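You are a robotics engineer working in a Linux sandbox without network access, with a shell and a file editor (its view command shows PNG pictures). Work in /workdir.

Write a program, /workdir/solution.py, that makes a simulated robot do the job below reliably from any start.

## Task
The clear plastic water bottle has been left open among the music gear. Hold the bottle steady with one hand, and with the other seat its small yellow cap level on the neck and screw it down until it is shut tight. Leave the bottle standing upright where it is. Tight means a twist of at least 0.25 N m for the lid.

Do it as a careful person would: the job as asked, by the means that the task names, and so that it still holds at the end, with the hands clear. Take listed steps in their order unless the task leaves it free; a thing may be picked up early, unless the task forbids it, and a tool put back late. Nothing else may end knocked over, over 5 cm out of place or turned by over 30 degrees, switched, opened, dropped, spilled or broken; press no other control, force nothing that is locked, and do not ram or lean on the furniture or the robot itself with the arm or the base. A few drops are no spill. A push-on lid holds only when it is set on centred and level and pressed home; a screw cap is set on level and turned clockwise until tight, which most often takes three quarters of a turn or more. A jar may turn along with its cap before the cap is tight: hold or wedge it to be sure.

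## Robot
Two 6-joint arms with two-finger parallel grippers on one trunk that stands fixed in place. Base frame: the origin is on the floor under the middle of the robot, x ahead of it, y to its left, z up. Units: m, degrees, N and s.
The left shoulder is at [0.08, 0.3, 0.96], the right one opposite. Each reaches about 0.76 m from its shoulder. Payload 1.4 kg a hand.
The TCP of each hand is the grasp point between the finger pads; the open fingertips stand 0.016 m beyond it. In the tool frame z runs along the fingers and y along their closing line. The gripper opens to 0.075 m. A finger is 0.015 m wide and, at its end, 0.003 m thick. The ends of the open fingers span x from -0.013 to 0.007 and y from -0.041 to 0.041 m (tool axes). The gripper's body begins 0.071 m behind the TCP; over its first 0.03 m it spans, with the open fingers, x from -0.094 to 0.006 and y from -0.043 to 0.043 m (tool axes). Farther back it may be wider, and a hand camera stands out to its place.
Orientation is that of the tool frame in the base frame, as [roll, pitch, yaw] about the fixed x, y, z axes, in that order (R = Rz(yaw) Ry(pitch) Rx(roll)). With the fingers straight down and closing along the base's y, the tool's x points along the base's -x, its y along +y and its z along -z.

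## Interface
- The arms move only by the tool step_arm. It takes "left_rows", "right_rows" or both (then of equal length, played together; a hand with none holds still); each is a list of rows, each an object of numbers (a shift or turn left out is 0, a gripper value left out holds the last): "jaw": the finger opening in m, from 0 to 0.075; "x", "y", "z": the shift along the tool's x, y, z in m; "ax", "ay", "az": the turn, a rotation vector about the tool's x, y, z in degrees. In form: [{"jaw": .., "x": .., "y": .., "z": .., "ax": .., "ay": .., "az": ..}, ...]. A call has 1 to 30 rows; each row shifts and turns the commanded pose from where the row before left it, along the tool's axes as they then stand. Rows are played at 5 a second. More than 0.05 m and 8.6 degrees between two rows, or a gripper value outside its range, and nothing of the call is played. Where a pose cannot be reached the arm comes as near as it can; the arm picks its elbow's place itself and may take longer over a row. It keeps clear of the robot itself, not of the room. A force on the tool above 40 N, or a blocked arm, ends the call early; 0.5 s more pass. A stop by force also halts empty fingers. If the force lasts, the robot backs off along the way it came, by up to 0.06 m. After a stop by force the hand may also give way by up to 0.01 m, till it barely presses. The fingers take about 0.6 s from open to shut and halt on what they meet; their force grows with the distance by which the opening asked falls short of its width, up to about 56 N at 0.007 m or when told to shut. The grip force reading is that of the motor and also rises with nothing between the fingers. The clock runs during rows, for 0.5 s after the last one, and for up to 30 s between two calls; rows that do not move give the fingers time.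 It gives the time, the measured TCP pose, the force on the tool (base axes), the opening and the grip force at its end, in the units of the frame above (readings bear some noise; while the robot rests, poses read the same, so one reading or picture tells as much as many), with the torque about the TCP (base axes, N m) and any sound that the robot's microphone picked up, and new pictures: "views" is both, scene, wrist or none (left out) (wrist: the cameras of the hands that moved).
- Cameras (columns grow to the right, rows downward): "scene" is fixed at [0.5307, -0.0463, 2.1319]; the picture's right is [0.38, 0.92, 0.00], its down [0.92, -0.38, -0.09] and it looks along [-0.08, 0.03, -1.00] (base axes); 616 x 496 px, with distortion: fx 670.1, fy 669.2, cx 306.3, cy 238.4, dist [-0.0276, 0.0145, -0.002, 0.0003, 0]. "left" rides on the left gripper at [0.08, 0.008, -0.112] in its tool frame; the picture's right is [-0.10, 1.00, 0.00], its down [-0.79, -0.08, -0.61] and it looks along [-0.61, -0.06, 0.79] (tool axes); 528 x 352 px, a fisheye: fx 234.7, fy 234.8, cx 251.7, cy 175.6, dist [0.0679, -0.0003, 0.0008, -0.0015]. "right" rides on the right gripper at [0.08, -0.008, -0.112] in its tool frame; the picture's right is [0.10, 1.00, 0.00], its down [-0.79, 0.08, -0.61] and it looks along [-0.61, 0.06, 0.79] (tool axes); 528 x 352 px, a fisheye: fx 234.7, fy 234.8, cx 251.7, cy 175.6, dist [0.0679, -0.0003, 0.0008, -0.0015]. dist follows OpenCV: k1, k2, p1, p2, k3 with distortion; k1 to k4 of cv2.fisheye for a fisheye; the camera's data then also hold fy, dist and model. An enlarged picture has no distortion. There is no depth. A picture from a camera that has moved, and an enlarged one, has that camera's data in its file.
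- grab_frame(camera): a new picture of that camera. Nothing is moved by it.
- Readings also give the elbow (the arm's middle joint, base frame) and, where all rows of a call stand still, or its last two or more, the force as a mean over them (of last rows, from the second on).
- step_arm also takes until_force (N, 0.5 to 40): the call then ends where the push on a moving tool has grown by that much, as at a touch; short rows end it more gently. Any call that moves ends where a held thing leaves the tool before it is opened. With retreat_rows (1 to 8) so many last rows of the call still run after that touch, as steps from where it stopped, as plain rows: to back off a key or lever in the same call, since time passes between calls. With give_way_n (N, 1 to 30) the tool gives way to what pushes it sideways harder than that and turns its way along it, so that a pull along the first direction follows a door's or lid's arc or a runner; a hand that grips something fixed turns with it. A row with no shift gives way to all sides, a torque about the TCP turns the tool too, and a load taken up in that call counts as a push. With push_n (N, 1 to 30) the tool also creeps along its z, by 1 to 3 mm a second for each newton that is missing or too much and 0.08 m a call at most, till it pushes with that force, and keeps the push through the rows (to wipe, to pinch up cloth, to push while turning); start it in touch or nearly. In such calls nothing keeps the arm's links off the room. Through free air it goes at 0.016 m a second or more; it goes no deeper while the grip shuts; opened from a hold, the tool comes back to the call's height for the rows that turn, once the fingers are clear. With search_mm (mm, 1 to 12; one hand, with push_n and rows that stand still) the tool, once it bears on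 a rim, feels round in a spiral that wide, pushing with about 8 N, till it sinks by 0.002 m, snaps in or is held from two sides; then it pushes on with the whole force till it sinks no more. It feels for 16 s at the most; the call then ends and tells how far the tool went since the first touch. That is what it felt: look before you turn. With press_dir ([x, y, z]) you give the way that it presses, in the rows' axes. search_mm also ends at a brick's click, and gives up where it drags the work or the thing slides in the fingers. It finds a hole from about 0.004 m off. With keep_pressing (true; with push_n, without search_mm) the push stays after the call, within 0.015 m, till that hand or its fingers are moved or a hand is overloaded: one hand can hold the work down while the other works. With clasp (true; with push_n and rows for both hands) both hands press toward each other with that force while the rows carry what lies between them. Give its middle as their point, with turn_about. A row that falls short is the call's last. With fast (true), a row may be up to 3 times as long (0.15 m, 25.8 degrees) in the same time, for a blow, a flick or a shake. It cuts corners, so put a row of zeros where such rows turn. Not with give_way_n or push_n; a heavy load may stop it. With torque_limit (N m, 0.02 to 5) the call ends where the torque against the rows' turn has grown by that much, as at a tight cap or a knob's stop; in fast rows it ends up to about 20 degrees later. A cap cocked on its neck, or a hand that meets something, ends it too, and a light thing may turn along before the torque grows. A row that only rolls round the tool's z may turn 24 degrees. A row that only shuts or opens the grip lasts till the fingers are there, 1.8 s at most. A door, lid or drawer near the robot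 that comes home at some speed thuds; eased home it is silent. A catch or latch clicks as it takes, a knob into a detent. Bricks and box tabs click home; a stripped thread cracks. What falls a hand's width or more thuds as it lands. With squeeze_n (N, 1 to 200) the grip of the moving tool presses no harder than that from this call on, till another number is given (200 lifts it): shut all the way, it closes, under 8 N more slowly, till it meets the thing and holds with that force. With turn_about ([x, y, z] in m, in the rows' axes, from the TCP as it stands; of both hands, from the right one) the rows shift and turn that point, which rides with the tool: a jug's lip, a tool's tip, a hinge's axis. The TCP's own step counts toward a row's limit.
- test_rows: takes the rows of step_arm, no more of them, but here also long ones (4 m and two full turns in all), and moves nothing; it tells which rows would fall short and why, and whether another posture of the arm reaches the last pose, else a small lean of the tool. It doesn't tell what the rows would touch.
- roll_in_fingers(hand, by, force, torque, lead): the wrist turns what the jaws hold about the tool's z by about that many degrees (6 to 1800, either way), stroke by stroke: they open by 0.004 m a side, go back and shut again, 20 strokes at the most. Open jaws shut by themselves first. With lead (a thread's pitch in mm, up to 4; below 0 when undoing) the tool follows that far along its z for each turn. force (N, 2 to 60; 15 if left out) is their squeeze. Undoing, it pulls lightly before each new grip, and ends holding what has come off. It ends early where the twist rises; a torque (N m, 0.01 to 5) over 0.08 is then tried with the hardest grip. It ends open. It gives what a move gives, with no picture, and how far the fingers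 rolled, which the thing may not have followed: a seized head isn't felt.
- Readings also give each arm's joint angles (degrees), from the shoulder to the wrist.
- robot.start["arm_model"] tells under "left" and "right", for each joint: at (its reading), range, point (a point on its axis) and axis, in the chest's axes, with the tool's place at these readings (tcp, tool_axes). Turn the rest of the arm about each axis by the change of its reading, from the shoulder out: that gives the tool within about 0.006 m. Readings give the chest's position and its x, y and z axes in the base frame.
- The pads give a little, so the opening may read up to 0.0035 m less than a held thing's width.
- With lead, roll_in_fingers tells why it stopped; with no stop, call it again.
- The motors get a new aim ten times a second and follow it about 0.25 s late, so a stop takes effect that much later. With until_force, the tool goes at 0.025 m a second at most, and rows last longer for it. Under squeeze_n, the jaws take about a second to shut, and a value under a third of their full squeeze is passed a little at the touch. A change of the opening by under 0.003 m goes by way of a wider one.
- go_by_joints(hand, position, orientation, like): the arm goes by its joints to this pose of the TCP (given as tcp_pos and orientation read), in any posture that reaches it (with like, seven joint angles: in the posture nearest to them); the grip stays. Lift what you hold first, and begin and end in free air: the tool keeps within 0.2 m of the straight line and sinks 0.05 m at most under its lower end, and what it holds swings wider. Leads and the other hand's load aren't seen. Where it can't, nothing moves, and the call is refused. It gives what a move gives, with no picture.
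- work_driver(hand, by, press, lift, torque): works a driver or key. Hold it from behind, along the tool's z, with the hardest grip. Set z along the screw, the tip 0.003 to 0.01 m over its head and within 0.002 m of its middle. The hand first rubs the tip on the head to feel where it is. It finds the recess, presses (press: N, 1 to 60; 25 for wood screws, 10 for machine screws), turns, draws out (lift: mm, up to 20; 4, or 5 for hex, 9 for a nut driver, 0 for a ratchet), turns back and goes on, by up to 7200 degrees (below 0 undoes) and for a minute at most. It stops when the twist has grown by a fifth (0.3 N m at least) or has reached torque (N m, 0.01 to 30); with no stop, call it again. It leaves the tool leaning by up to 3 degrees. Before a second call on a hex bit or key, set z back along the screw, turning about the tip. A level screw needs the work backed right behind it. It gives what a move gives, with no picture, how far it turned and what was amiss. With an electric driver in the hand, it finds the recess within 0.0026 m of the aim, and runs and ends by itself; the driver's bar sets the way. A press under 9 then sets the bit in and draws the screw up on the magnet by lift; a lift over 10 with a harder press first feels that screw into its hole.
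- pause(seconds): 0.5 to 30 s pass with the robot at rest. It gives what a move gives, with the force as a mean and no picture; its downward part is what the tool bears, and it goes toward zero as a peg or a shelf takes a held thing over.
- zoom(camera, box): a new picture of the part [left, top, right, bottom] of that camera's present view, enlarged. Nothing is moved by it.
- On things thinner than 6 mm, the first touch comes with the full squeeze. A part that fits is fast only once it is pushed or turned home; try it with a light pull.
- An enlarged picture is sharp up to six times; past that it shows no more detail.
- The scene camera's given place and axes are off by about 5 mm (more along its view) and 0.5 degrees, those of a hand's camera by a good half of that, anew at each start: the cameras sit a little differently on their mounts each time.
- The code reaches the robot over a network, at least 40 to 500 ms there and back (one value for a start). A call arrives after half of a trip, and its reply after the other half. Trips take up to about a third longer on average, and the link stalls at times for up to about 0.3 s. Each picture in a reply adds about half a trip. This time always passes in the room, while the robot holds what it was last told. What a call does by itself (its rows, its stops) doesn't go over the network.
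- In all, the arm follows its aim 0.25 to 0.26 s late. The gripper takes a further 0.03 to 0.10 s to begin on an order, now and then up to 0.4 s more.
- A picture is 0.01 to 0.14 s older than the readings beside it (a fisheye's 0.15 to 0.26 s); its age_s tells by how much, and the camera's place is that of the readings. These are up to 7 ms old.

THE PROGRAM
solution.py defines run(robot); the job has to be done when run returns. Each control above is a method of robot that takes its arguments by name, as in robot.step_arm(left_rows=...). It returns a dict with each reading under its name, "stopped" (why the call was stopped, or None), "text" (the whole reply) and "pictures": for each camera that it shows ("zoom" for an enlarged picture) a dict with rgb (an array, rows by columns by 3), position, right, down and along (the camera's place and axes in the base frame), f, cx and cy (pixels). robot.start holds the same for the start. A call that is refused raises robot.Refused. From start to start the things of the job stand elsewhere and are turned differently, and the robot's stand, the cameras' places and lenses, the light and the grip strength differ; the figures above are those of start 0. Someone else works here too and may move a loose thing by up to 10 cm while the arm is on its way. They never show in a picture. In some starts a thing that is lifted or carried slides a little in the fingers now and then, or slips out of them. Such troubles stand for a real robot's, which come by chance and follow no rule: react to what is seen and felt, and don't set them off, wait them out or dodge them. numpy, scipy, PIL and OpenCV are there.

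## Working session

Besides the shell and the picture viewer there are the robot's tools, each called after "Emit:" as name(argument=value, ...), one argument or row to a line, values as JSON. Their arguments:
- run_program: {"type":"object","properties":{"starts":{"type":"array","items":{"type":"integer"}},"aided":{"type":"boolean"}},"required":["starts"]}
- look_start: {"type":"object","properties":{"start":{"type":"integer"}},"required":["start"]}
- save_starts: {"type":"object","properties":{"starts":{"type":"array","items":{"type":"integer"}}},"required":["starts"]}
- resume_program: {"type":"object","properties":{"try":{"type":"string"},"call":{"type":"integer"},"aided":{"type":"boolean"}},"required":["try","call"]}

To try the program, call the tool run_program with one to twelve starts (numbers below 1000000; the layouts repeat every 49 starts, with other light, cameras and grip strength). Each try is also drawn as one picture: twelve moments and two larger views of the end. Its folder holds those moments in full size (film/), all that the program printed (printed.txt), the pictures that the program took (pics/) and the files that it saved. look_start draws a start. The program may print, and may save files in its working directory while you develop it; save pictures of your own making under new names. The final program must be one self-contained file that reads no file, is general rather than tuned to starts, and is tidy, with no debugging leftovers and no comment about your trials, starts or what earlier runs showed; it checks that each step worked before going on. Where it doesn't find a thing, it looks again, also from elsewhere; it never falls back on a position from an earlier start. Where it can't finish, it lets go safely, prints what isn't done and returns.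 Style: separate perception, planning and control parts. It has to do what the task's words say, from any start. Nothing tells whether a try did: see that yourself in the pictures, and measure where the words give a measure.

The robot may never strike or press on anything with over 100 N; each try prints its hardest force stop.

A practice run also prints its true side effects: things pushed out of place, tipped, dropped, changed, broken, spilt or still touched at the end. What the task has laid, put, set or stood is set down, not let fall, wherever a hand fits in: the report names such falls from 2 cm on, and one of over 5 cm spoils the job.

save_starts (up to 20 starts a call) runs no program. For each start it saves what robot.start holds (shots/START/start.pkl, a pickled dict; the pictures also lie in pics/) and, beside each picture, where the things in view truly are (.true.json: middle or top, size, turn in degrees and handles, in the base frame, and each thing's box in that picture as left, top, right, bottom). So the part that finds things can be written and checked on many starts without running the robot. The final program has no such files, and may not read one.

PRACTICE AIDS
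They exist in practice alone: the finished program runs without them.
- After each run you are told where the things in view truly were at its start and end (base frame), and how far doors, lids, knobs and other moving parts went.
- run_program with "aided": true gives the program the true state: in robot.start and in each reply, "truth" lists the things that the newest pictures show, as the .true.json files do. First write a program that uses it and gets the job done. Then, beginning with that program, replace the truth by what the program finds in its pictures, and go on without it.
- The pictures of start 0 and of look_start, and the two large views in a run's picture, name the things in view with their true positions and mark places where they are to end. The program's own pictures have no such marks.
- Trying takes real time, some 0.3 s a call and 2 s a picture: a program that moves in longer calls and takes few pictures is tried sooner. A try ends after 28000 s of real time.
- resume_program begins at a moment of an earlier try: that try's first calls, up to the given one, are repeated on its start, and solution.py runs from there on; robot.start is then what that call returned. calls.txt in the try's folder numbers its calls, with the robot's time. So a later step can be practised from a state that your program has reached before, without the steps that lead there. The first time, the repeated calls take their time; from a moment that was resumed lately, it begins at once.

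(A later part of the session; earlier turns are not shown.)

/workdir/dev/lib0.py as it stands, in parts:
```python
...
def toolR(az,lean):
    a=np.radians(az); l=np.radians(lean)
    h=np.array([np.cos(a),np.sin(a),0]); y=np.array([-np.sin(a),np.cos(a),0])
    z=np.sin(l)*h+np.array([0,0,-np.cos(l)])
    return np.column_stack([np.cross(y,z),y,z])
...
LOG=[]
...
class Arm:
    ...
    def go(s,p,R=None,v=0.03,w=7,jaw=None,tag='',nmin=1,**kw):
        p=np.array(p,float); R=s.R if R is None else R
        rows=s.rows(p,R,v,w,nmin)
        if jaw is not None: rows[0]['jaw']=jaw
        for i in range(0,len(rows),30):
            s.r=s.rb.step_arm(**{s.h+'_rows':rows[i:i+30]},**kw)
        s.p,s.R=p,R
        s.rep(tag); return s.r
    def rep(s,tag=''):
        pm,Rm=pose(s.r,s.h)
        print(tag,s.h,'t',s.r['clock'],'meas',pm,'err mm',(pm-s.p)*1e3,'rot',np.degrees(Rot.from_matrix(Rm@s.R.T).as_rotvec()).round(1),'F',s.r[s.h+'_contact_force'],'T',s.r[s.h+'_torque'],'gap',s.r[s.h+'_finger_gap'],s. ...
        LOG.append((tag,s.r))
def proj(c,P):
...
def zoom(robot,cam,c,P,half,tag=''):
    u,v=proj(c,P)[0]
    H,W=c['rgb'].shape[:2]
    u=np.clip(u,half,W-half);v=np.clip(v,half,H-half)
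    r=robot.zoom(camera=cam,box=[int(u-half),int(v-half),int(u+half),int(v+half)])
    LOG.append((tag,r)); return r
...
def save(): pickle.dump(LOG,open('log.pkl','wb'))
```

View /workdir/runs/005_start16/film.png

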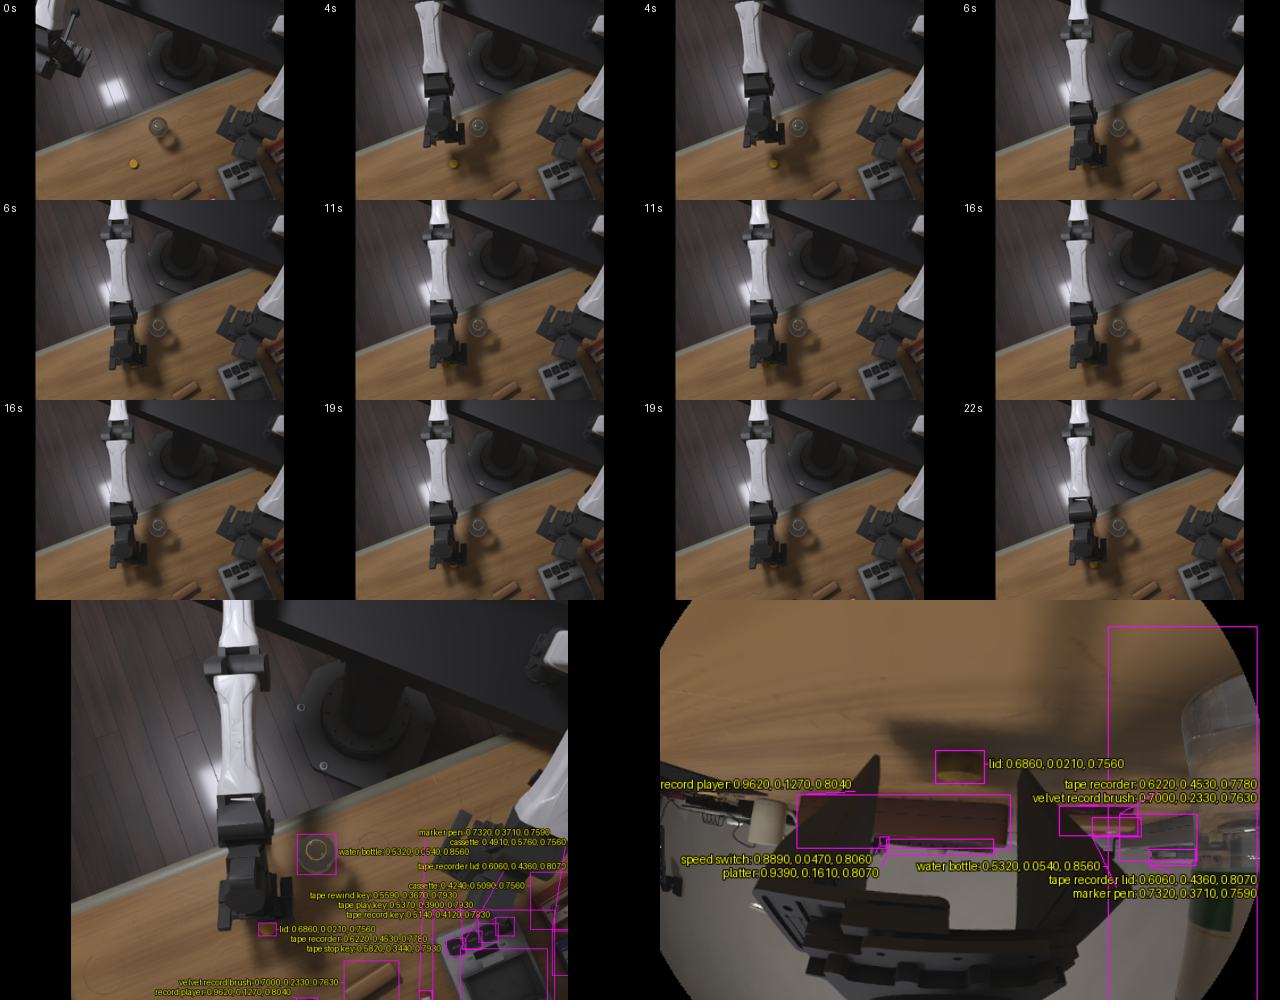

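```bash
cd /workdir; cat > dev/tile.py <<'E'
import sys, numpy as np, cv2
out=sys.argv[1]; n=int(sys.argv[2]); ims=[]
for f in sys.argv[3:]:
    im=cv2.imread(f); cv2.putText(im,'/'.join(f.split('/')[-3::2]),(5,18),0,0.5,(0,255,0),1); ims.append(im)
H=max(i.shape[0] for i in ims);W=max(i.shape[1] for i in ims)
ims=[cv2.copyMakeBorder(i,0,H-i.shape[0],0,W-i.shape[1],0) for i in ims]
while len(ims)%n: ims.append(np.zeros_like(ims[0]))
cv2.imwrite(out,np.vstack([np.hstack(ims[i:i+n]) for i in range(0,len(ims),n)]))
E
P=runs/005_start16/pics; python3 dev/tile.py dev/t.png 3 $P/001_zoom.png $P/003_right.png $P/004_zoom.png $P/006_zoom.png $P/025_right.png $P/026_zoom.png; cat $P/004_zoom.json; echo; cat $P/003_right.json
```

```text
{"position": [0.4948, -0.0841, 0.879], "right": [-0.5026, 0.8613, -0.0736], "down": [-0.0742, 0.0418, 0.9964], "along": [0.8613, 0.5062, 0.0429], "f": 1045.1, "cx": 245.8, "cy": 933.0, "age_s": 0.215}
{"position": [0.4947, -0.0842, 0.879], "right": [-0.5026, 0.8614, -0.0737], "down": [-0.0741, 0.042, 0.9964], "along": [0.8613, 0.5062, 0.0428], "f": 234.7, "cx": 251.7, "cy": 175.6, "fy": 234.8, "dist": [0.0679, -0.0003, 0.0008, -0.0015], "model": "fisheye", "age_s": 0.204}
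```

View /workdir/dev/t.png

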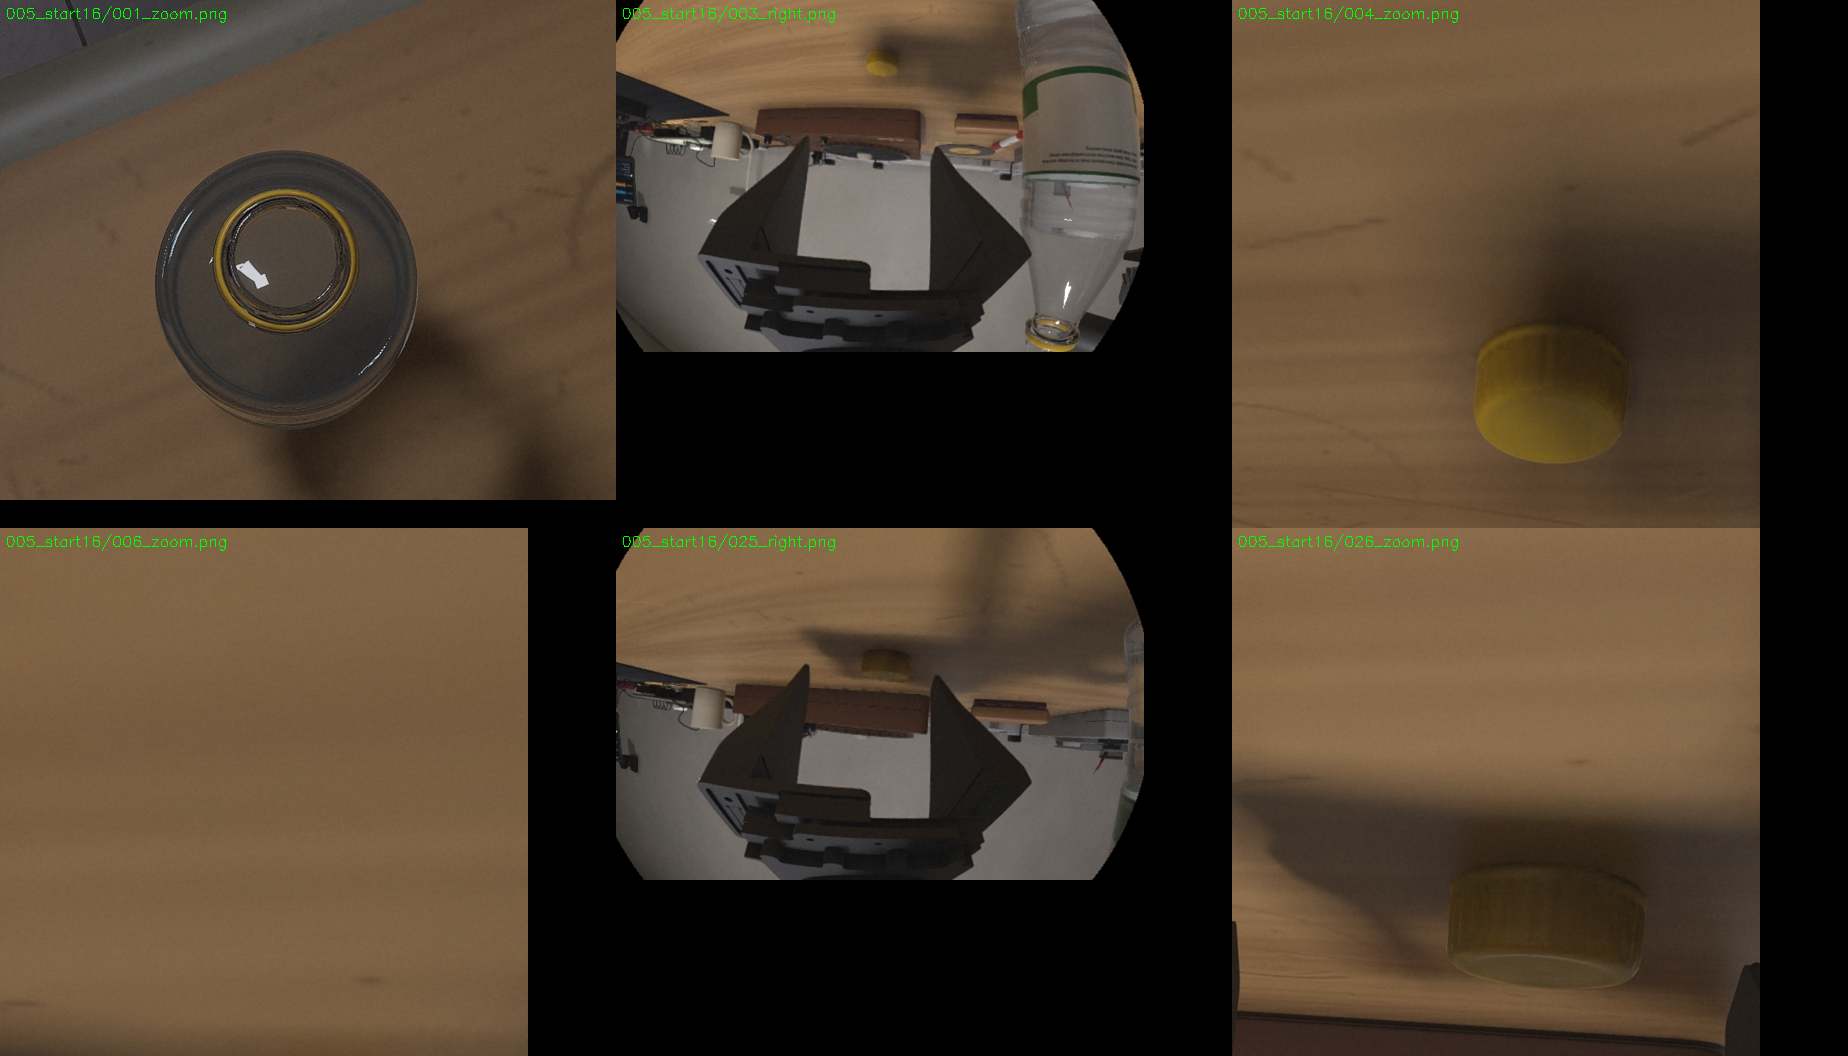

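```bash
cd /workdir; cat > dev/e2.py <<'E'
def run(robot):
    st=robot.start; LOG.append(('start',st))
    R=Arm(robot,'right')
    R.go(R.p+[0,0,0.05],tag='up')
    az=0; h=toolR(az,90)[:,2]; b=np.array([0.06,-0.3,0.85])
    for rad in (0.60,0.66,0.68,0.69,0.70):
        R.go(b+rad*h,toolR(az,52),tag='rad%.2f'%rad,v=0.02)
        for i in range(2):
            R.r=robot.pause(seconds=0.5); R.rep('  pause')
        for i in range(2): R.go(R.p,tag='  zero')
        for d in [[0,0.001,0]]*3+[[0,-.001,0]]*3+[[0,0,.001]]*3+[[0,0,-.001]]*3+[[-.001,0,0]]*3:
            R.go(R.p+d,tag='  s%s'%(np.array(d)*1e3).astype(int))
    save()
E
cat dev/lib0.py dev/e2.py > solution.py
```

```text
(no output)
```

Emit:
run_program(
  starts=[16],
)

```text
start 16: the program ran to its end; ended at 84 s after 101 calls; force stops 2, the hardest at 40 N; side effects: none; picture: runs/006_start16/film.png
truly, at the start (base frame, m): water bottle middle [0.532, 0.054, 0.856], turned 97.0 degrees; tape record key middle [0.514, 0.412, 0.793], slid to -0.0 (shut 0.0, open 0.002); tape play key middle [0.537, 0.39, 0.793], slid to -0.0 (shut 0.0, open 0.002); tape rewind key middle [0.559, 0.367, 0.793], slid to -0.0 (shut 0.0, open 0.002); tape stop key middle [0.582, 0.344, 0.793], slid to -0.0 (shut 0.0, open 0.002); cassette middle [0.424, 0.509, 0.756], turned -37.0 degrees; tape recorder lid middle [0.606, 0.436, 0.807], turned to -0.0 degrees (shut 0.0, open 100.0); tape recorder middle [0.622, 0.453, 0.778], turned -45.0 degrees; cassette middle [0.491, 0.576, 0.756], turned -46.0 degrees; velvet record brush middle [0.7, 0.233, 0.763], turned -35.0 degrees; sponge middle [0.301, 0.612, 0.766]; marker pen middle [0.732, 0.371, 0.759], turned 40.0 degrees; top desk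 drawers desk drawer middle [0.495, 0.255, 0.504], slid to 0.0 (shut 0.0, open 0.385); cassette middle [0.559, 0.643, 0.756], turned -55.0 degrees; lid middle [0.686, 0.021, 0.756], turned -45.0 degrees
truly, at the end (base frame, m): water bottle middle [0.532, 0.054, 0.856], turned 97.0 degrees; tape record key middle [0.514, 0.412, 0.793], slid to -0.0 (shut 0.0, open 0.002); tape play key middle [0.537, 0.39, 0.793], slid to -0.0 (shut 0.0, open 0.002); tape rewind key middle [0.559, 0.367, 0.793], slid to -0.0 (shut 0.0, open 0.002); tape stop key middle [0.582, 0.344, 0.793], slid to -0.0 (shut 0.0, open 0.002); cassette middle [0.424, 0.509, 0.756], turned -37.0 degrees; tape recorder lid middle [0.606, 0.436, 0.807], turned to -0.0 degrees (shut 0.0, open 100.0); tape recorder middle [0.622, 0.453, 0.778], turned -45.0 degrees; cassette middle [0.491, 0.576, 0.756], turned -46.0 degrees; lid middle [0.686, 0.021, 0.756], turned -45.0 degrees; velvet record brush middle [0.7, 0.233, 0.763], turned -35.0 degrees; sponge middle [0.301, 0.612, 0.766]; marker pen middle [0.732, 0.371, 0.759], turned 40.0 degrees; left jog wheel middle [1.083, -0.405, 0.793], turned to -0.0 degrees (shut 0.0, open 360.0); speed switch middle [0.889, 0.047, 0.806], slid to 0.0 (shut 0.0, open 0.03); cassette middle [0.559, 0.643, 0.756], turned -55.0 degrees
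truly, parts that move: tape record key slides from 0 (shut) to 2 (open) mm: -0 at the start, -0 to -0 on the way, -0 at the end; tape play key slides from 0 (shut) to 2 (open) mm: -0 at the start, -0 to -0 on the way, -0 at the end; tape rewind key slides from 0 (shut) to 2 (open) mm: -0 at the start, -0 to -0 on the way, -0 at the end; tape stop key slides from 0 (shut) to 2 (open) mm: -0 at the start, -0 to -0 on the way, -0 at the end; tape recorder lid turns from 0 (shut) to 100 (open) degrees: -0 at the start, -0 to -0 on the way, -0 at the end; top desk drawers desk drawer slides from 0 (shut) to 385 (open) mm: 0 at the start, 0 to 0 on the way, 0 at the end; left jog wheel turns from 0 (shut) to 360 (open) degrees: -0 at the start, -0 to -0 on the way, -0 at the end; speed switch slides from 0 (shut) to 30 (open) mm: 0 at the start, 0 to 0 on the way, 0 at the end
rr mm [-34.8  -0.9 -57. ] rot [-0.1  8.5 -0. ] F [-4.5, -0.2, -1.5] T [-0.01, -0.02, 0.06] gap 0.075 0.0 q [0.2, 79.6, 0.0, 26.4, 30.5, 90.2, 0.1] stop None
  s[ 0 -1  0] right t 76.1 meas [ 0.7234 -0.2992  0.7879] err mm [-36.6  -0.2 -62.1] rot [-0.1  9.2 -0.1] F [8.3, -0.7, -0.9] T [-0.02, 0.03, -0.01] gap 0.075 0.0 q [0.1, 80.1, 0.0, 26.2, 30.9, 90.2, 0.0] stop None
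  s[ 0 -1  0] right t 76.8 meas [ 0.7215 -0.3001  0.7859] err mm [-38.5  -0.1 -64.1] rot [-0.1  9.5 -0.1] F [8.1, 0.8, -2.6] T [0.0, 0.07, 0.0] gap 0.075 0.0 q [0.0, 79.8, 0.0, 27.2, 30.5, 90.2, 0.0] stop None
  s[0 0 1] right t 77.6 meas [ 0.7216 -0.3     0.7867] err mm [-38.4   0.  -64.3] rot [-0.1  9.4 -0.1] F [10.3, 0.3, -0.8] T [-0.02, 0.07, 0.04] gap 0.075 0.1 q [0.0, 79.7, 0.0, 27.3, 30.5, 90.2, 0.0] stop None
  s[0 0 1] right t 78.4 meas [ 0.7251 -0.3     0.7965] err mm [-34.9   0.  -55.5] rot [-0.1  8.4 -0.1] F [-6.8, 0.0, -1.1] T [-0.04, -0.02, 0.0] gap 0.075 0.1 q [0.0, 78.9, 0.0, 27.1, 30.4, 90.2, 0.0] stop None
  s[0 0 1] right t 79.1 meas [ 0.7252 -0.2999  0.7976] err mm [-34.8   0.1 -55.4] rot [-0.1  8.4 -0.1] F [-6.3, 0.2, -0.8] T [-0.03, -0.07, -0.01] gap 0.075 0.0 q [0.0, 78.8, 0.0, 27.1, 30.5, 90.2, 0.0] stop None
  s[ 0  0 -1] right t 79.9 meas [ 0.7262 -0.3005  0.8002] err mm [-33.8  -0.5 -51.8] rot [-0.1  8.1 -0.1] F [-9.0, -0.6, 0.7] T [0.02, -0.08, -0.04] gap 0.075 0.0 q [0.0, 79.0, 0.0, 26.2, 30.9, 90.2, 0.0] stop None
  s[ 0  0 -1] right t 80.6 meas [ 0.7243 -0.3019  0.7945] err mm [-35.7  -1.9 -56.5] rot [-0.1  8.8 -0.2] F [4.2, 0.4, -0.4] T [0.02, 0.08, -0.02] gap 0.075 0.0 q [-0.1, 79.6, 0.0, 25.9, 31.3, 90.2, 0.0] stop None
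  s[ 0  0 -1] right t 81.4 meas [ 0.7212 -0.3008  0.7835] err mm [-38.8  -0.8 -66.5] rot [-0.1  9.7 -0.2] F [9.8, 0.1, -1.4] T [-0.01, 0.05, 0.02] gap 0.075 0.1 q [0.0, 80.3, 0.0, 26.6, 30.8, 90.2, 0.0] stop None
  s[-1  0  0] right t 82.2 meas [ 0.7221 -0.3001  0.7845] err mm [-36.9  -0.1 -65.5] rot [-0.1  9.4 -0.1] F [12.3, 1.1, -3.1] T [0.0, 0.08, 0.04] gap 0.075 0.0 q [0.0, 79.9, 0.0, 27.2, 30.2, 90.2, 0.0] stop None
  s[-1  0  0] right t 82.9 meas [ 0.7165 -0.3003  0.7797] err mm [-41.5  -0.3 -70.3] rot [-0.1 10.5 -0.1] F [13.3, -0.8, -4.1] T [0.01, 0.08, -0.02] gap 0.075 0.0 q [0.0, 78.7, 0.0, 30.3, 29.4, 90.2, 0.0] stop None
  s[-1  0  0] right t 83.7 meas [ 0.7184 -0.3     0.7845] err mm [-38.6   0.  -65.5] rot [-0.1  9.6 -0.1] F [11.0, 0.0, -1.2] T [0.03, 0.06, -0.01] gap 0.075 0.0 q [0.0, 77.7, 0.0, 31.6, 28.3, 90.2, 0.0] stop None
```

```bash
cd /workdir; cat > dev/last.sh <<'E'
#!/bin/bash
ls -d /workdir/runs/*_start* | sort | tail -${1:-1}
E
chmod +x dev/last.sh; sed -e 's/gap 0.075 [0-9.]* //; s/right //' $(dev/last.sh)/printed.txt | python3 -c "
import sys,re
for l in sys.stdin:
    l=re.sub(r' T \[[^\]]*\]','',l); l=re.sub(r'meas \[[^\]]*\]','',l); l=l.replace('stop None',''); print(re.sub(' +',' ',l)[:190].rstrip())"
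```

```text
up t 1.0 err mm [-2. 0.2 -7.4] rot [-0. 1. -0.] F [-0.5, -0.3, -2.9] q [-0.3, 25.2, 0.0, 85.7, 69.7, 90.4, -0.2]
rad0.60 t 4.3 err mm [-3. -0.9 2.2] rot [-0.1 0.3 -0.2] F [-5.7, 0.7, 1.5] q [0.0, 45.6, 0.0, 83.8, -1.1, 90.2, 0.0]
 pause t 5.4 err mm [-3. -0.8 2.3] rot [-0.1 0.3 -0.2] F [-4.9, -0.2, 0.8] q [0.0, 45.6, 0.0, 83.8, -1.0, 90.2, 0.0]
 pause t 6.4 err mm [-2.9 -0.8 2.3] rot [-0.1 0.3 -0.2] F [-4.3, -0.1, 1.1] q [0.0, 45.6, 0.0, 83.8, -1.1, 90.2, 0.0]
 zero t 7.2 err mm [-2.9 -0.8 2.3] rot [-0.1 0.3 -0.2] F [-5.2, -0.3, 0.7] q [0.0, 45.6, 0.0, 83.8, -1.1, 90.2, 0.0]
 zero t 7.9 err mm [-2.8 -0.7 2.4] rot [-0.1 0.3 -0.2] F [-4.8, 0.0, 1.1] q [0.0, 45.6, 0.0, 83.8, -1.1, 90.2, 0.0]
 s[0 1 0] t 8.7 err mm [-1.5 -1.5 2.4] rot [-0.1 0.2 -0.2] F [-4.6, -0.1, 1.4] q [0.0, 45.8, 0.0, 83.5, -1.1, 90.2, 0.0]
 s[0 1 0] t 9.5 err mm [-1.4 -2.5 2.5] rot [-0.1 0.2 -0.2] F [-6.1, -0.1, 0.3] q [0.0, 45.8, 0.0, 83.5, -1.1, 90.2, 0.0]
 s[0 1 0] t 10.2 err mm [-1.4 -3. 2.5] rot [-0.1 0.2 -0.1] F [-4.6, -0.5, 0.5] q [0.1, 45.8, 0.0, 83.5, -1.1, 90.2, 0.0]
 s[ 0 -1 0] t 11.0 err mm [-0.4 -2. 4. ] rot [-0.1 -0. -0.1] F [-6.2, 0.2, 0.6] q [0.1, 45.8, 0.0, 83.3, -1.1, 90.2, 0.0]
 s[ 0 -1 0] t 11.8 err mm [-0.4 -1.1 3.7] rot [-0.1 -0. -0.1] F [-4.1, -0.1, 0.7] q [0.1, 45.8, 0.0, 83.2, -1.1, 90.2, 0.0]
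 s[ 0 -1 0] t 12.5 err mm [-0.4 -0.2 3.9] rot [-0.1 -0. -0.1] F [-3.4, 0.3, 0.5] q [0.0, 45.8, 0.0, 83.2, -1.1, 90.2, 0.0]
 s[0 0 1] t 13.3 err mm [-0.3 -0.3 3. ] rot [-0.1 -0. -0.1] F [-2.7, 0.2, 0.0] q [0.0, 45.8, 0.0, 83.2, -1.0, 90.2, 0.0]
 s[0 0 1] t 14.0 err mm [-0.3 -0.7 1.9] rot [-0.1 0. -0.2] F [-4.6, 0.0, 0.0] q [0.0, 45.8, 0.0, 83.2, -1.0, 90.2, 0.0]
 s[0 0 1] t 14.8 err mm [-0.3 -0.8 1.2] rot [-0.1 -0.1 -0.2] F [-1.0, 0.3, -1.7] q [0.0, 45.8, 0.0, 83.2, -1.0, 90.2, 0.0]
 s[ 0 0 -1] t 15.6 err mm [-0.2 -1.4 2.1] rot [-0.1 0. -0.2] F [-1.9, 1.2, 0.1] q [-0.1, 45.8, 0.0, 83.2, -1.0, 90.2, 0.0]
 s[ 0 0 -1] t 16.3 err mm [-0.1 -1.2 3.1] rot [-0.1 0. -0.2] F [-1.2, 0.3, 1.2] q [-0.1, 45.8, 0.0, 83.2, -1.0, 90.2, 0.0]
 s[ 0 0 -1] t 17.1 err mm [-0.2 -1. 3.9] rot [-0.1 0. -0.2] F [-1.2, 0.8, -0.4] q [0.0, 45.8, 0.0, 83.2, -1.0, 90.2, 0.0]
 s[-1 0 0] t 17.8 err mm [ 0.8 -1. 3.9] rot [-0.1 0. -0.2] F [-0.4, -0.4, -0.3] q [0.0, 45.8, 0.0, 83.2, -1.0, 90.2, 0.0]
 s[-1 0 0] t 18.6 err mm [ 1.8 -1.2 4. ] rot [-0.1 0. -0.2] F [2.6, -0.6, 2.0] q [-0.1, 45.8, 0.0, 83.2, -1.0, 90.2, 0.0]
 s[-1 0 0] t 19.4 err mm [ 0.7 -1. 0.9] rot [-0.1 0.3 -0.2] F [3.3, 0.3, 0.7] q [0.0, 45.8, 0.0, 83.7, -1.2, 90.2, 0.0]
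rad0.66 t 20.7 err mm [ 1.4 -1. 5.3] rot [-0.1 -0.6 -0.2] F [-13.5, 0.1, 0.3] q [-0.1, 60.8, 0.0, 55.0, 11.6, 90.2, 0.0]
 pause t 21.8 err mm [ 1.5 -1.2 5.8] rot [-0.1 -0.7 -0.2] F [-8.9, -0.5, 0.9] q [-0.1, 60.8, 0.0, 54.9, 11.6, 90.2, 0.0]
 pause t 22.8 err mm [ 1.6 -1.2 5.8] rot [-0.1 -0.7 -0.2] F [-6.8, 0.2, 0.2] q [-0.1, 60.8, 0.0, 54.9, 11.6, 90.2, 0.0]
 zero t 23.6 err mm [ 1.6 -1.2 5.8] rot [-0.1 -0.7 -0.2] F [-6.0, 0.0, 0.2] q [-0.1, 60.8, 0.0, 54.9, 11.6, 90.2, 0.0]
 zero t 24.3 err mm [ 1.6 -1.2 5.8] rot [-0.1 -0.7 -0.2] F [-6.6, -0.6, 1.0] q [-0.1, 60.8, 0.0, 54.9, 11.6, 90.2, 0.0]
 s[0 1 0] t 25.1 err mm [ 1.1 -1.1 5.2] rot [-0.1 -0.5 -0.1] F [-13.4, -0.6, -0.3] q [0.1, 60.8, 0.0, 54.9, 11.8, 90.2, 0.0]
 s[0 1 0] t 25.9 err mm [ 1.2 -2. 5.5] rot [-0.1 -0.5 -0.1] F [-7.4, -0.2, 0.0] q [0.0, 60.8, 0.0, 54.9, 11.8, 90.2, 0.0]
 s[0 1 0] t 26.6 err mm [ 1.1 -2.5 5.6] rot [-0.1 -0.5 -0.1] F [-4.6, -0.7, -0.3] q [0.1, 60.8, 0.0, 54.8, 11.8, 90.2, 0.0]
 s[ 0 -1 0] t 27.4 err mm [ 1.1 -1.7 5.6] rot [-0.1 -0.5 -0.1] F [-1.7, -0.2, 1.3] q [0.1, 60.8, 0.0, 54.8, 11.8, 90.2, 0.0]
 s[ 0 -1 0] t 28.1 err mm [ 1.2 -1.2 5.4] rot [-0.1 -0.5 -0.1] F [-4.8, 0.7, 0.7] q [0.0, 60.8, 0.0, 54.8, 11.8, 90.2, 0.0]
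 s[ 0 -1 0] t 28.9 err mm [ 0.9 -1.5 5.4] rot [-0.1 -0.4 -0.2] F [-9.0, -0.4, -0.8] q [-0.1, 60.8, 0.0, 54.9, 11.9, 90.2, 0.0]
 s[0 0 1] t 29.7 err mm [ 0.9 -1.5 4.2] rot [-0.1 -0.4 -0.2] F [-6.2, 0.5, 0.5] q [-0.1, 60.8, 0.0, 54.9, 11.9, 90.2, 0.0]
 s[0 0 1] t 30.4 err mm [ 0.8 -0.9 4.2] rot [-0.1 -0.4 -0.2] F [-7.8, -0.2, 0.4] q [0.0, 60.8, 0.0, 54.7, 12.1, 90.2, 0.0]
 s[0 0 1] t 31.2 err mm [ 0.8 -0.6 3.7] rot [-0.1 -0.3 -0.2] F [-7.9, 0.4, 0.1] q [0.0, 60.8, 0.0, 54.5, 12.4, 90.2, 0.0]
 s[ 0 0 -1] t 31.9 err mm [ 1. -0.8 4.8] rot [-0.1 -0.3 -0.2] F [-0.9, -1.1, 0.8] q [0.0, 60.8, 0.0, 54.4, 12.5, 90.2, 0.0]
 s[ 0 0 -1] t 32.7 err mm [0.6 0. 4.6] rot [-0.1 -0.2 -0.1] F [-4.5, 0.4, 1.9] q [0.0, 60.9, 0.0, 54.5, 12.4, 90.2, 0.0]
 s[ 0 0 -1] t 33.5 err mm [ 0.7 -0.7 5.7] rot [-0.1 -0.2 -0.2] F [1.9, 0.5, 1.2] q [0.0, 60.9, 0.0, 54.5, 12.4, 90.2, 0.0]
 s[-1 0 0] t 34.2 err mm [ 0.3 -1. 2.4] rot [-0.1 0.1 -0.2] F [3.8, 0.3, 0.5] q [0.0, 60.9, 0.0, 55.1, 12.2, 90.2, 0.0]
 s[-1 0 0] t 35.0 err mm [-0.2 -0.2 -0.7] rot [-0.1 0.4 -0.1] F [9.9, -0.6, 0.7] q [0.0, 60.9, 0.0, 55.6, 11.9, 90.2, 0.0]
 s[-1 0 0] t 35.8 err mm [-2.7 -1.2 -8.7] rot [-0.1 0.9 -0.3] F [-2.0, 0.9, -0.2] q [-0.1, 60.9, 0.0, 57.1, 11.0, 90.2, 0.0]
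rad0.68 t 37.0 err mm [-0.9 -0.7 1.3] rot [-0.1 0. -0.2] F [-15.6, -0.4, 0.6] q [0.0, 68.4, 0.0, 40.6, 18.9, 90.2, 0.0]
 pause t 38.0 err mm [-0.4 -0.4 2.7] rot [-0.1 -0.2 -0.2] F [-9.7, -0.6, -0.2] q [0.0, 68.4, 0.0, 40.5, 18.9, 90.2, 0.0]
 pause t 39.1 err mm [-0.3 -0.4 2.8] rot [-0.1 -0.2 -0.2] F [-10.5, -0.6, -0.4] q [0.0, 68.4, 0.0, 40.4, 18.9, 90.2, 0.0]
 zero t 39.9 err mm [-0.3 -0.4 2.8] rot [-0.1 -0.2 -0.2] F [-10.3, 0.9, -0.5] q [0.0, 68.4, 0.0, 40.4, 18.9, 90.2, 0.0]
 zero t 40.6 err mm [-0.2 -0.4 2.9] rot [-0.1 -0.2 -0.2] F [-10.8, -0.2, -0.8] q [0.0, 68.4, 0.0, 40.4, 18.9, 90.2, 0.0]
 s[0 1 0] t 41.4 err mm [ 1.3 -0.7 5.3] rot [-0.1 -0.6 -0.2] F [0.9, 0.4, 0.5] q [0.1, 68.5, 0.0, 40.0, 19.0, 90.2, 0.0]
 s[0 1 0] t 42.1 err mm [ 0.8 -1.5 4.8] rot [-0.1 -0.5 -0.2] F [-9.7, 0.9, 0.6] q [0.1, 68.4, 0.0, 40.1, 19.0, 90.2, 0.0]
 s[0 1 0] t 42.9 err mm [ 1.1 -2. 6.5] rot [-0.1 -0.6 -0.2] F [-4.9, 0.3, 0.9] q [0.1, 68.5, 0.0, 39.6, 19.3, 90.2, 0.1]
 s[ 0 -1 0] t 43.7 err mm [ 1.1 -1.4 6.4] rot [-0.1 -0.5 -0.1] F [-7.5, 0.9, 0.2] q [0.1, 68.5, 0.0, 39.6, 19.3, 90.2, 0.0]
 s[ 0 -1 0] t 44.4 err mm [ 1.1 -0.8 6.7] rot [-0.1 -0.5 -0.1] F [1.9, 0.7, -0.2] q [0.1, 68.6, 0.0, 39.4, 19.4, 90.2, 0.0]
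 s[ 0 -1 0] t 45.2 err mm [ 0.3 -0.8 3.3] rot [-0.1 -0.2 -0.2] F [2.7, -0.4, 0.6] q [0.0, 68.7, 0.0, 39.7, 19.3, 90.2, 0.0]
 s[0 0 1] t 46.0 err mm [-0.7 -0.8 -0.1] rot [-0.1 0.1 -0.2] F [4.9, 1.2, 1.0] q [0.0, 68.8, 0.0, 40.0, 19.3, 90.2, 0.0]
 s[0 0 1] t 46.7 err mm [-0.6 -0.9 1.7] rot [-0.1 0. -0.2] F [-8.0, -0.5, -0.2] q [0.0, 68.5, 0.0, 39.9, 19.6, 90.2, 0.0]
 s[0 0 1] t 47.5 err mm [ 0.2 -0.8 3.5] rot [-0.1 -0.3 -0.2] F [-8.7, 0.4, 0.2] q [0.0, 68.5, 0.0, 39.5, 19.7, 90.2, 0.0]
 s[ 0 0 -1] t 48.2 err mm [ 0.7 -0.8 4.3] rot [-0.1 -0.4 -0.2] F [12.6, 0.1, 0.7] q [0.0, 68.6, 0.0, 39.3, 19.7, 90.2, 0.0]
 s[ 0 0 -1] t 49.0 err mm [-0.9 -0.4 0. ] rot [-0.1 0.2 -0.1] F [4.9, -0.4, 0.3] q [0.0, 68.7, 0.0, 39.9, 19.5, 90.2, 0.0]
 s[ 0 0 -1] t 49.8 err mm [-0.8 0. 1.9] rot [-0.1 0.1 -0.1] F [-3.6, -0.2, -0.2] q [0.0, 68.6, 0.0, 40.1, 19.4, 90.2, 0.0]
 s[-1 0 0] t 50.5 err mm [-0.4 0.9 -1.9] rot [-0.1 0.3 -0.2] F [5.0, -0.5, -1.1] q [0.1, 68.8, 0.0, 40.4, 19.1, 90.2, 0.0]
 s[-1 0 0] t 51.3 err mm [-1.4 -1.1 -7.9] rot [-0.1 0.8 -0.2] F [5.9, 1.4, -1.6] q [0.0, 68.9, 0.0, 41.2, 18.6, 90.2, 0.0]
 s[-1 0 0] t 52.0 err mm [ -2. 0.1 -10.9] rot [-0.1 1.1 -0.1] F [10.9, -0.2, -1.1] q [0.1, 68.8, 0.0, 42.0, 18.3, 90.2, 0.0]
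rad0.69 t 52.8 err mm [ 7.1 -0.2 18.7] rot [-0.1 -2.5 -0.1] F [-11.3, -0.3, 1.0] q [0.0, 75.0, 0.0, 25.2, 25.2, 90.2, 0.0]
 pause t 53.9 err mm [ 0.9 -0.2 5.3] rot [-0.1 -0.4 -0.1] F [-13.3, 0.3, 0.0] q [0.0, 75.3, 0.0, 26.1, 26.1, 90.2, 0.0]
 pause t 54.9 err mm [ 0.3 -0.5 3.2] rot [-0.1 -0.1 -0.1] F [-17.6, -0.3, -0.8] q [0.0, 75.4, 0.0, 26.4, 26.1, 90.2, 0.0]
 zero t 55.7 err mm [ 0.3 -0.5 3.1] rot [-0.1 -0.1 -0.1] F [-18.0, 0.1, -0.7] q [0.0, 75.4, 0.0, 26.4, 26.1, 90.2, 0.0]
 zero t 56.4 err mm [ 0.3 -0.5 3. ] rot [-0.1 -0.1 -0.1] F [-18.1, 0.0, -0.8] q [0.0, 75.4, 0.0, 26.4, 26.1, 90.2, 0.0]
 s[0 1 0] t 57.2 err mm [0.4 0. 3. ] rot [-0.1 -0.1 -0.1] F [-11.2, -0.3, 0.3] q [0.1, 75.8, 0.0, 25.7, 26.5, 90.2, 0.0]
 s[0 1 0] t 57.9 err mm [ 0.4 -0.8 2.9] rot [-0.1 -0.1 -0.1] F [-0.6, -0.1, 0.3] q [0.1, 75.9, 0.0, 25.4, 26.6, 90.2, 0.1]
 s[0 1 0] t 58.7 err mm [ 0.6 -1.6 2.3] rot [-0.1 -0.1 0. ] F [-5.5, -0.3, 0.3] q [0.2, 75.9, 0.0, 25.4, 26.5, 90.2, 0.1]
 s[ 0 -1 0] t 59.5 err mm [-0.7 -1.1 -4.3] rot [-0.1 0.5 -0.1] F [6.7, 0.1, -0.2] q [0.1, 76.4, 0.0, 25.6, 26.6, 90.2, 0.0]
 s[ 0 -1 0] t 60.2 err mm [-1.8 -0.8 -8.5] rot [-0.1 1. -0.1] F [10.5, -0.3, -0.8] q [0.1, 76.5, 0.0, 26.0, 26.4, 90.2, 0.0]
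 s[ 0 -1 0] t 61.2 err mm [ -2.6 -0.5 -10.6] rot [-0.1 1.1 -0.1] F [-9.9, 0.5, -0.7] q [0.0, 76.3, 0.0, 27.0, 25.9, 90.2, 0.0]
 s[0 0 1] t 62.0 err mm [-1.7 -0.4 -9.6] rot [-0.1 0.8 -0.1] F [-4.1, 0.4, -1.1] q [0.0, 76.2, 0.0, 26.8, 25.8, 90.2, 0.0]
 s[0 0 1] t 62.7 err mm [ 1.1 -0.3 2.4] rot [-0.1 -0.3 -0.2] F [-11.3, -0.4, 1.1] q [0.0, 75.6, 0.0, 25.7, 26.4, 90.2, 0.0]
 s[0 0 1] t 63.5 err mm [1.2 0.2 1.4] rot [-0.1 -0.3 -0.1] F [3.6, -0.2, 0.9] q [0.0, 75.9, 0.0, 25.1, 26.7, 90.2, 0.0]
 s[ 0 0 -1] t 64.2 err mm [ -4.2 -0.3 -15.6] rot [-0.1 1.7 -0.1] F [13.8, -0.5, -2.0] q [0.0, 76.5, 0.0, 26.7, 26.5, 90.2, 0.0]
 s[ 0 0 -1] t 65.0 err mm [ -4.1 0. -16.7] rot [-0.1 1.7 -0.1] F [9.4, 0.3, -1.4] q [0.1, 76.6, 0.0, 27.0, 26.1, 90.2, 0.0]
 s[ 0 0 -1] t 65.8 err mm [ -4.2 -0.1 -15.5] rot [-0.1 1.7 -0.1] F [5.8, 0.4, -1.9] q [0.0, 76.5, 0.0, 27.2, 25.9, 90.2, 0.0]
 s[-1 0 0] t 66.6 err mm [ -3.2 0.2 -10.2] rot [-0.1 1.1 -0.1] F [14.2, 0.5, -1.2] q [0.1, 75.0, 0.0, 29.4, 24.8, 90.2, 0.0]
 s[-1 0 0] t 67.4 err mm [ -2. 0. -10.3] rot [-0.1 1.1 -0.1] F [11.5, -0.2, -0.6] q [0.0, 75.0, 0.0, 29.4, 24.7, 90.2, 0.0]
 s[-1 0 0] t 68.1 err mm [ -4.4 1. -14. ] rot [-0.1 1.6 0. ] F [17.6, -0.5, -1.6] q [0.1, 73.8, 0.0, 32.5, 23.4, 90.2, 0.0]
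rad0.70 t 68.9 err mm [-5. -0.4 7. ] rot [-0.1 -0.9 -0.1] F [-14.1, 0.3, 0.1] q [0.0, 78.5, 0.0, 19.8, 28.8, 90.2, 0.0]
 pause t 70.0 err mm [-30.4 -0.4 -49.8] rot [-0.1 7.2 -0.1] F [-15.8, 0.2, -0.1] q [0.0, 79.1, 0.0, 26.5, 29.5, 90.2, 0.0] stop stopped (right hand): the force on the tool passed its limit a
 pause t 70.8 err mm [-40.7 -0.3 -70.6] rot [-0.1 10.2 -0.1] F [11.3, 0.2, -2.3] q [0.0, 80.5, 0.0, 26.9, 30.9, 90.2, 0.0] stop stopped (right hand): the force on the tool passed its limit a
 zero t 71.5 err mm [-40.4 -0.4 -72.4] rot [-0.1 10.2 -0.1] F [12.4, -0.1, -2.7] q [0.0, 80.7, 0.0, 26.8, 30.7, 90.2, 0.0]
 zero t 72.3 err mm [-41.2 -0.2 -73.6] rot [-0.1 10.4 -0.1] F [12.8, -0.7, -2.3] q [0.0, 80.7, 0.0, 27.0, 30.7, 90.2, 0.0]
 s[0 1 0] t 73.0 err mm [-37.7 -0.7 -63.7] rot [-0.1 9.3 -0.1] F [-7.8, -0.3, -1.1] q [0.1, 79.8, 0.0, 27.3, 30.2, 90.2, 0.0]
 s[0 1 0] t 73.8 err mm [-34.9 -1.4 -57.1] rot [-0.1 8.5 -0.1] F [-4.1, -0.5, 0.2] q [0.1, 79.6, 0.0, 26.4, 30.5, 90.2, 0.1]
 s[0 1 0] t 74.5 err mm [-34.8 -1.9 -57.1] rot [-0.1 8.5 -0. ] F [-5.6, -0.4, 0.2] q [0.2, 79.6, 0.0, 26.5, 30.5, 90.2, 0.1]
 s[ 0 -1 0] t 75.3 err mm [-34.8 -0.9 -57. ] rot [-0.1 8.5 -0. ] F [-4.5, -0.2, -1.5] q [0.2, 79.6, 0.0, 26.4, 30.5, 90.2, 0.1]
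 s[ 0 -1 0] t 76.1 err mm [-36.6 -0.2 -62.1] rot [-0.1 9.2 -0.1] F [8.3, -0.7, -0.9] q [0.1, 80.1, 0.0, 26.2, 30.9, 90.2, 0.0]
 s[ 0 -1 0] t 76.8 err mm [-38.5 -0.1 -64.1] rot [-0.1 9.5 -0.1] F [8.1, 0.8, -2.6] q [0.0, 79.8, 0.0, 27.2, 30.5, 90.2, 0.0]
 s[0 0 1] t 77.6 err mm [-38.4 0. -64.3] rot [-0.1 9.4 -0.1] F [10.3, 0.3, -0.8] q [0.0, 79.7, 0.0, 27.3, 30.5, 90.2, 0.0]
 s[0 0 1] t 78.4 err mm [-34.9 0. -55.5] rot [-0.1 8.4 -0.1] F [-6.8, 0.0, -1.1] q [0.0, 78.9, 0.0, 27.1, 30.4, 90.2, 0.0]
 s[0 0 1] t 79.1 err mm [-34.8 0.1 -55.4] rot [-0.1 8.4 -0.1] F [-6.3, 0.2, -0.8] q [0.0, 78.8, 0.0, 27.1, 30.5, 90.2, 0.0]
 s[ 0 0 -1] t 79.9 err mm [-33.8 -0.5 -51.8] rot [-0.1 8.1 -0.1] F [-9.0, -0.6, 0.7] q [0.0, 79.0, 0.0, 26.2, 30.9, 90.2, 0.0]
 s[ 0 0 -1] t 80.6 err mm [-35.7 -1.9 -56.5] rot [-0.1 8.8 -0.2] F [4.2, 0.4, -0.4] q [-0.1, 79.6, 0.0, 25.9, 31.3, 90.2, 0.0]
 s[ 0 0 -1] t 81.4 err mm [-38.8 -0.8 -66.5] rot [-0.1 9.7 -0.2] F [9.8, 0.1, -1.4] q [0.0, 80.3, 0.0, 26.6, 30.8, 90.2, 0.0]
 s[-1 0 0] t 82.2 err mm [-36.9 -0.1 -65.5] rot [-0.1 9.4 -0.1] F [12.3, 1.1, -3.1] q [0.0, 79.9, 0.0, 27.2, 30.2, 90.2, 0.0]
 s[-1 0 0] t 82.9 err mm [-41.5 -0.3 -70.3] rot [-0.1 10.5 -0.1] F [13.3, -0.8, -4.1] q [0.0, 78.7, 0.0, 30.3, 29.4, 90.2, 0.0]
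 s[-1 0 0] t 83.7 err mm [-38.6 0. -65.5] rot [-0.1 9.6 -0.1] F [11.0, 0.0, -1.2] q [0.0, 77.7, 0.0, 31.6, 28.3, 90.2, 0.0]
```

```bash
cd /workdir; python3 - <<'E'
import re
s=open('dev/lib0.py').read()
old=s[s.index("        print(tag,s.h,'t'"):s.index("        LOG.append((tag,s.r))")]
new='''        f=lambda a,n=1:' '.join('%.*f'%(n,x) for x in a)
        print('%-9s%s p[%s] e[%s] r[%s] F[%s] T[%s] g%.1f/%.0f el%.0f %s'%(tag,s.h[0],f(pm*1e3),f((pm-s.p)*1e3),f(np.degrees(Rot.from_matrix(Rm@s.R.T).as_rotvec())),f(s.r[s.h+'_contact_force'],0),f(s.r[s.h+'_torque'],2),s.r[s.h+'_finger_gap']*1e3,s.r[s.h+'_finger_force'],s.r[s.h+'_joint angles'][3],(s.r['stopped'] or '')[:150]))
'''
open('dev/lib0.py','w').write(s.replace(old,new))
E
cat > dev/e3.py <<'E'
def run(robot):
    st=robot.start; LOG.append(('start',st)); sc=st['pictures']['scene']
    L=Arm(robot,'left')
    L.go(L.p+[0,0,0.06],tag='up')
    az=-27
    for lean,jaw in ((40,.075),(52,0.045),(58,0.032),(65,0.0)):
        L.go([0.59,0.04,0.82],toolR(az,lean),tag='lean%d'%lean,jaw=jaw,nmin=4)
        for z in (0.78,0.765,0.755,0.745,0.735):
            L.go([0.59,0.04,z],v=0.005,tag=' z%.3f'%z,views='both' if z==0.745 else None) if z==0.745 else L.go([0.59,0.04,z],v=0.005,tag=' z%.3f'%z)
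            if z==0.745: zoom(robot,'scene',sc,np.array([0.54,0.065,0.8]),90)
    L.go([0.59,0.04,0.86],tag='up')
    save()
E
cat dev/lib0.py dev/e3.py > solution.py
```

```text
(no output)
```

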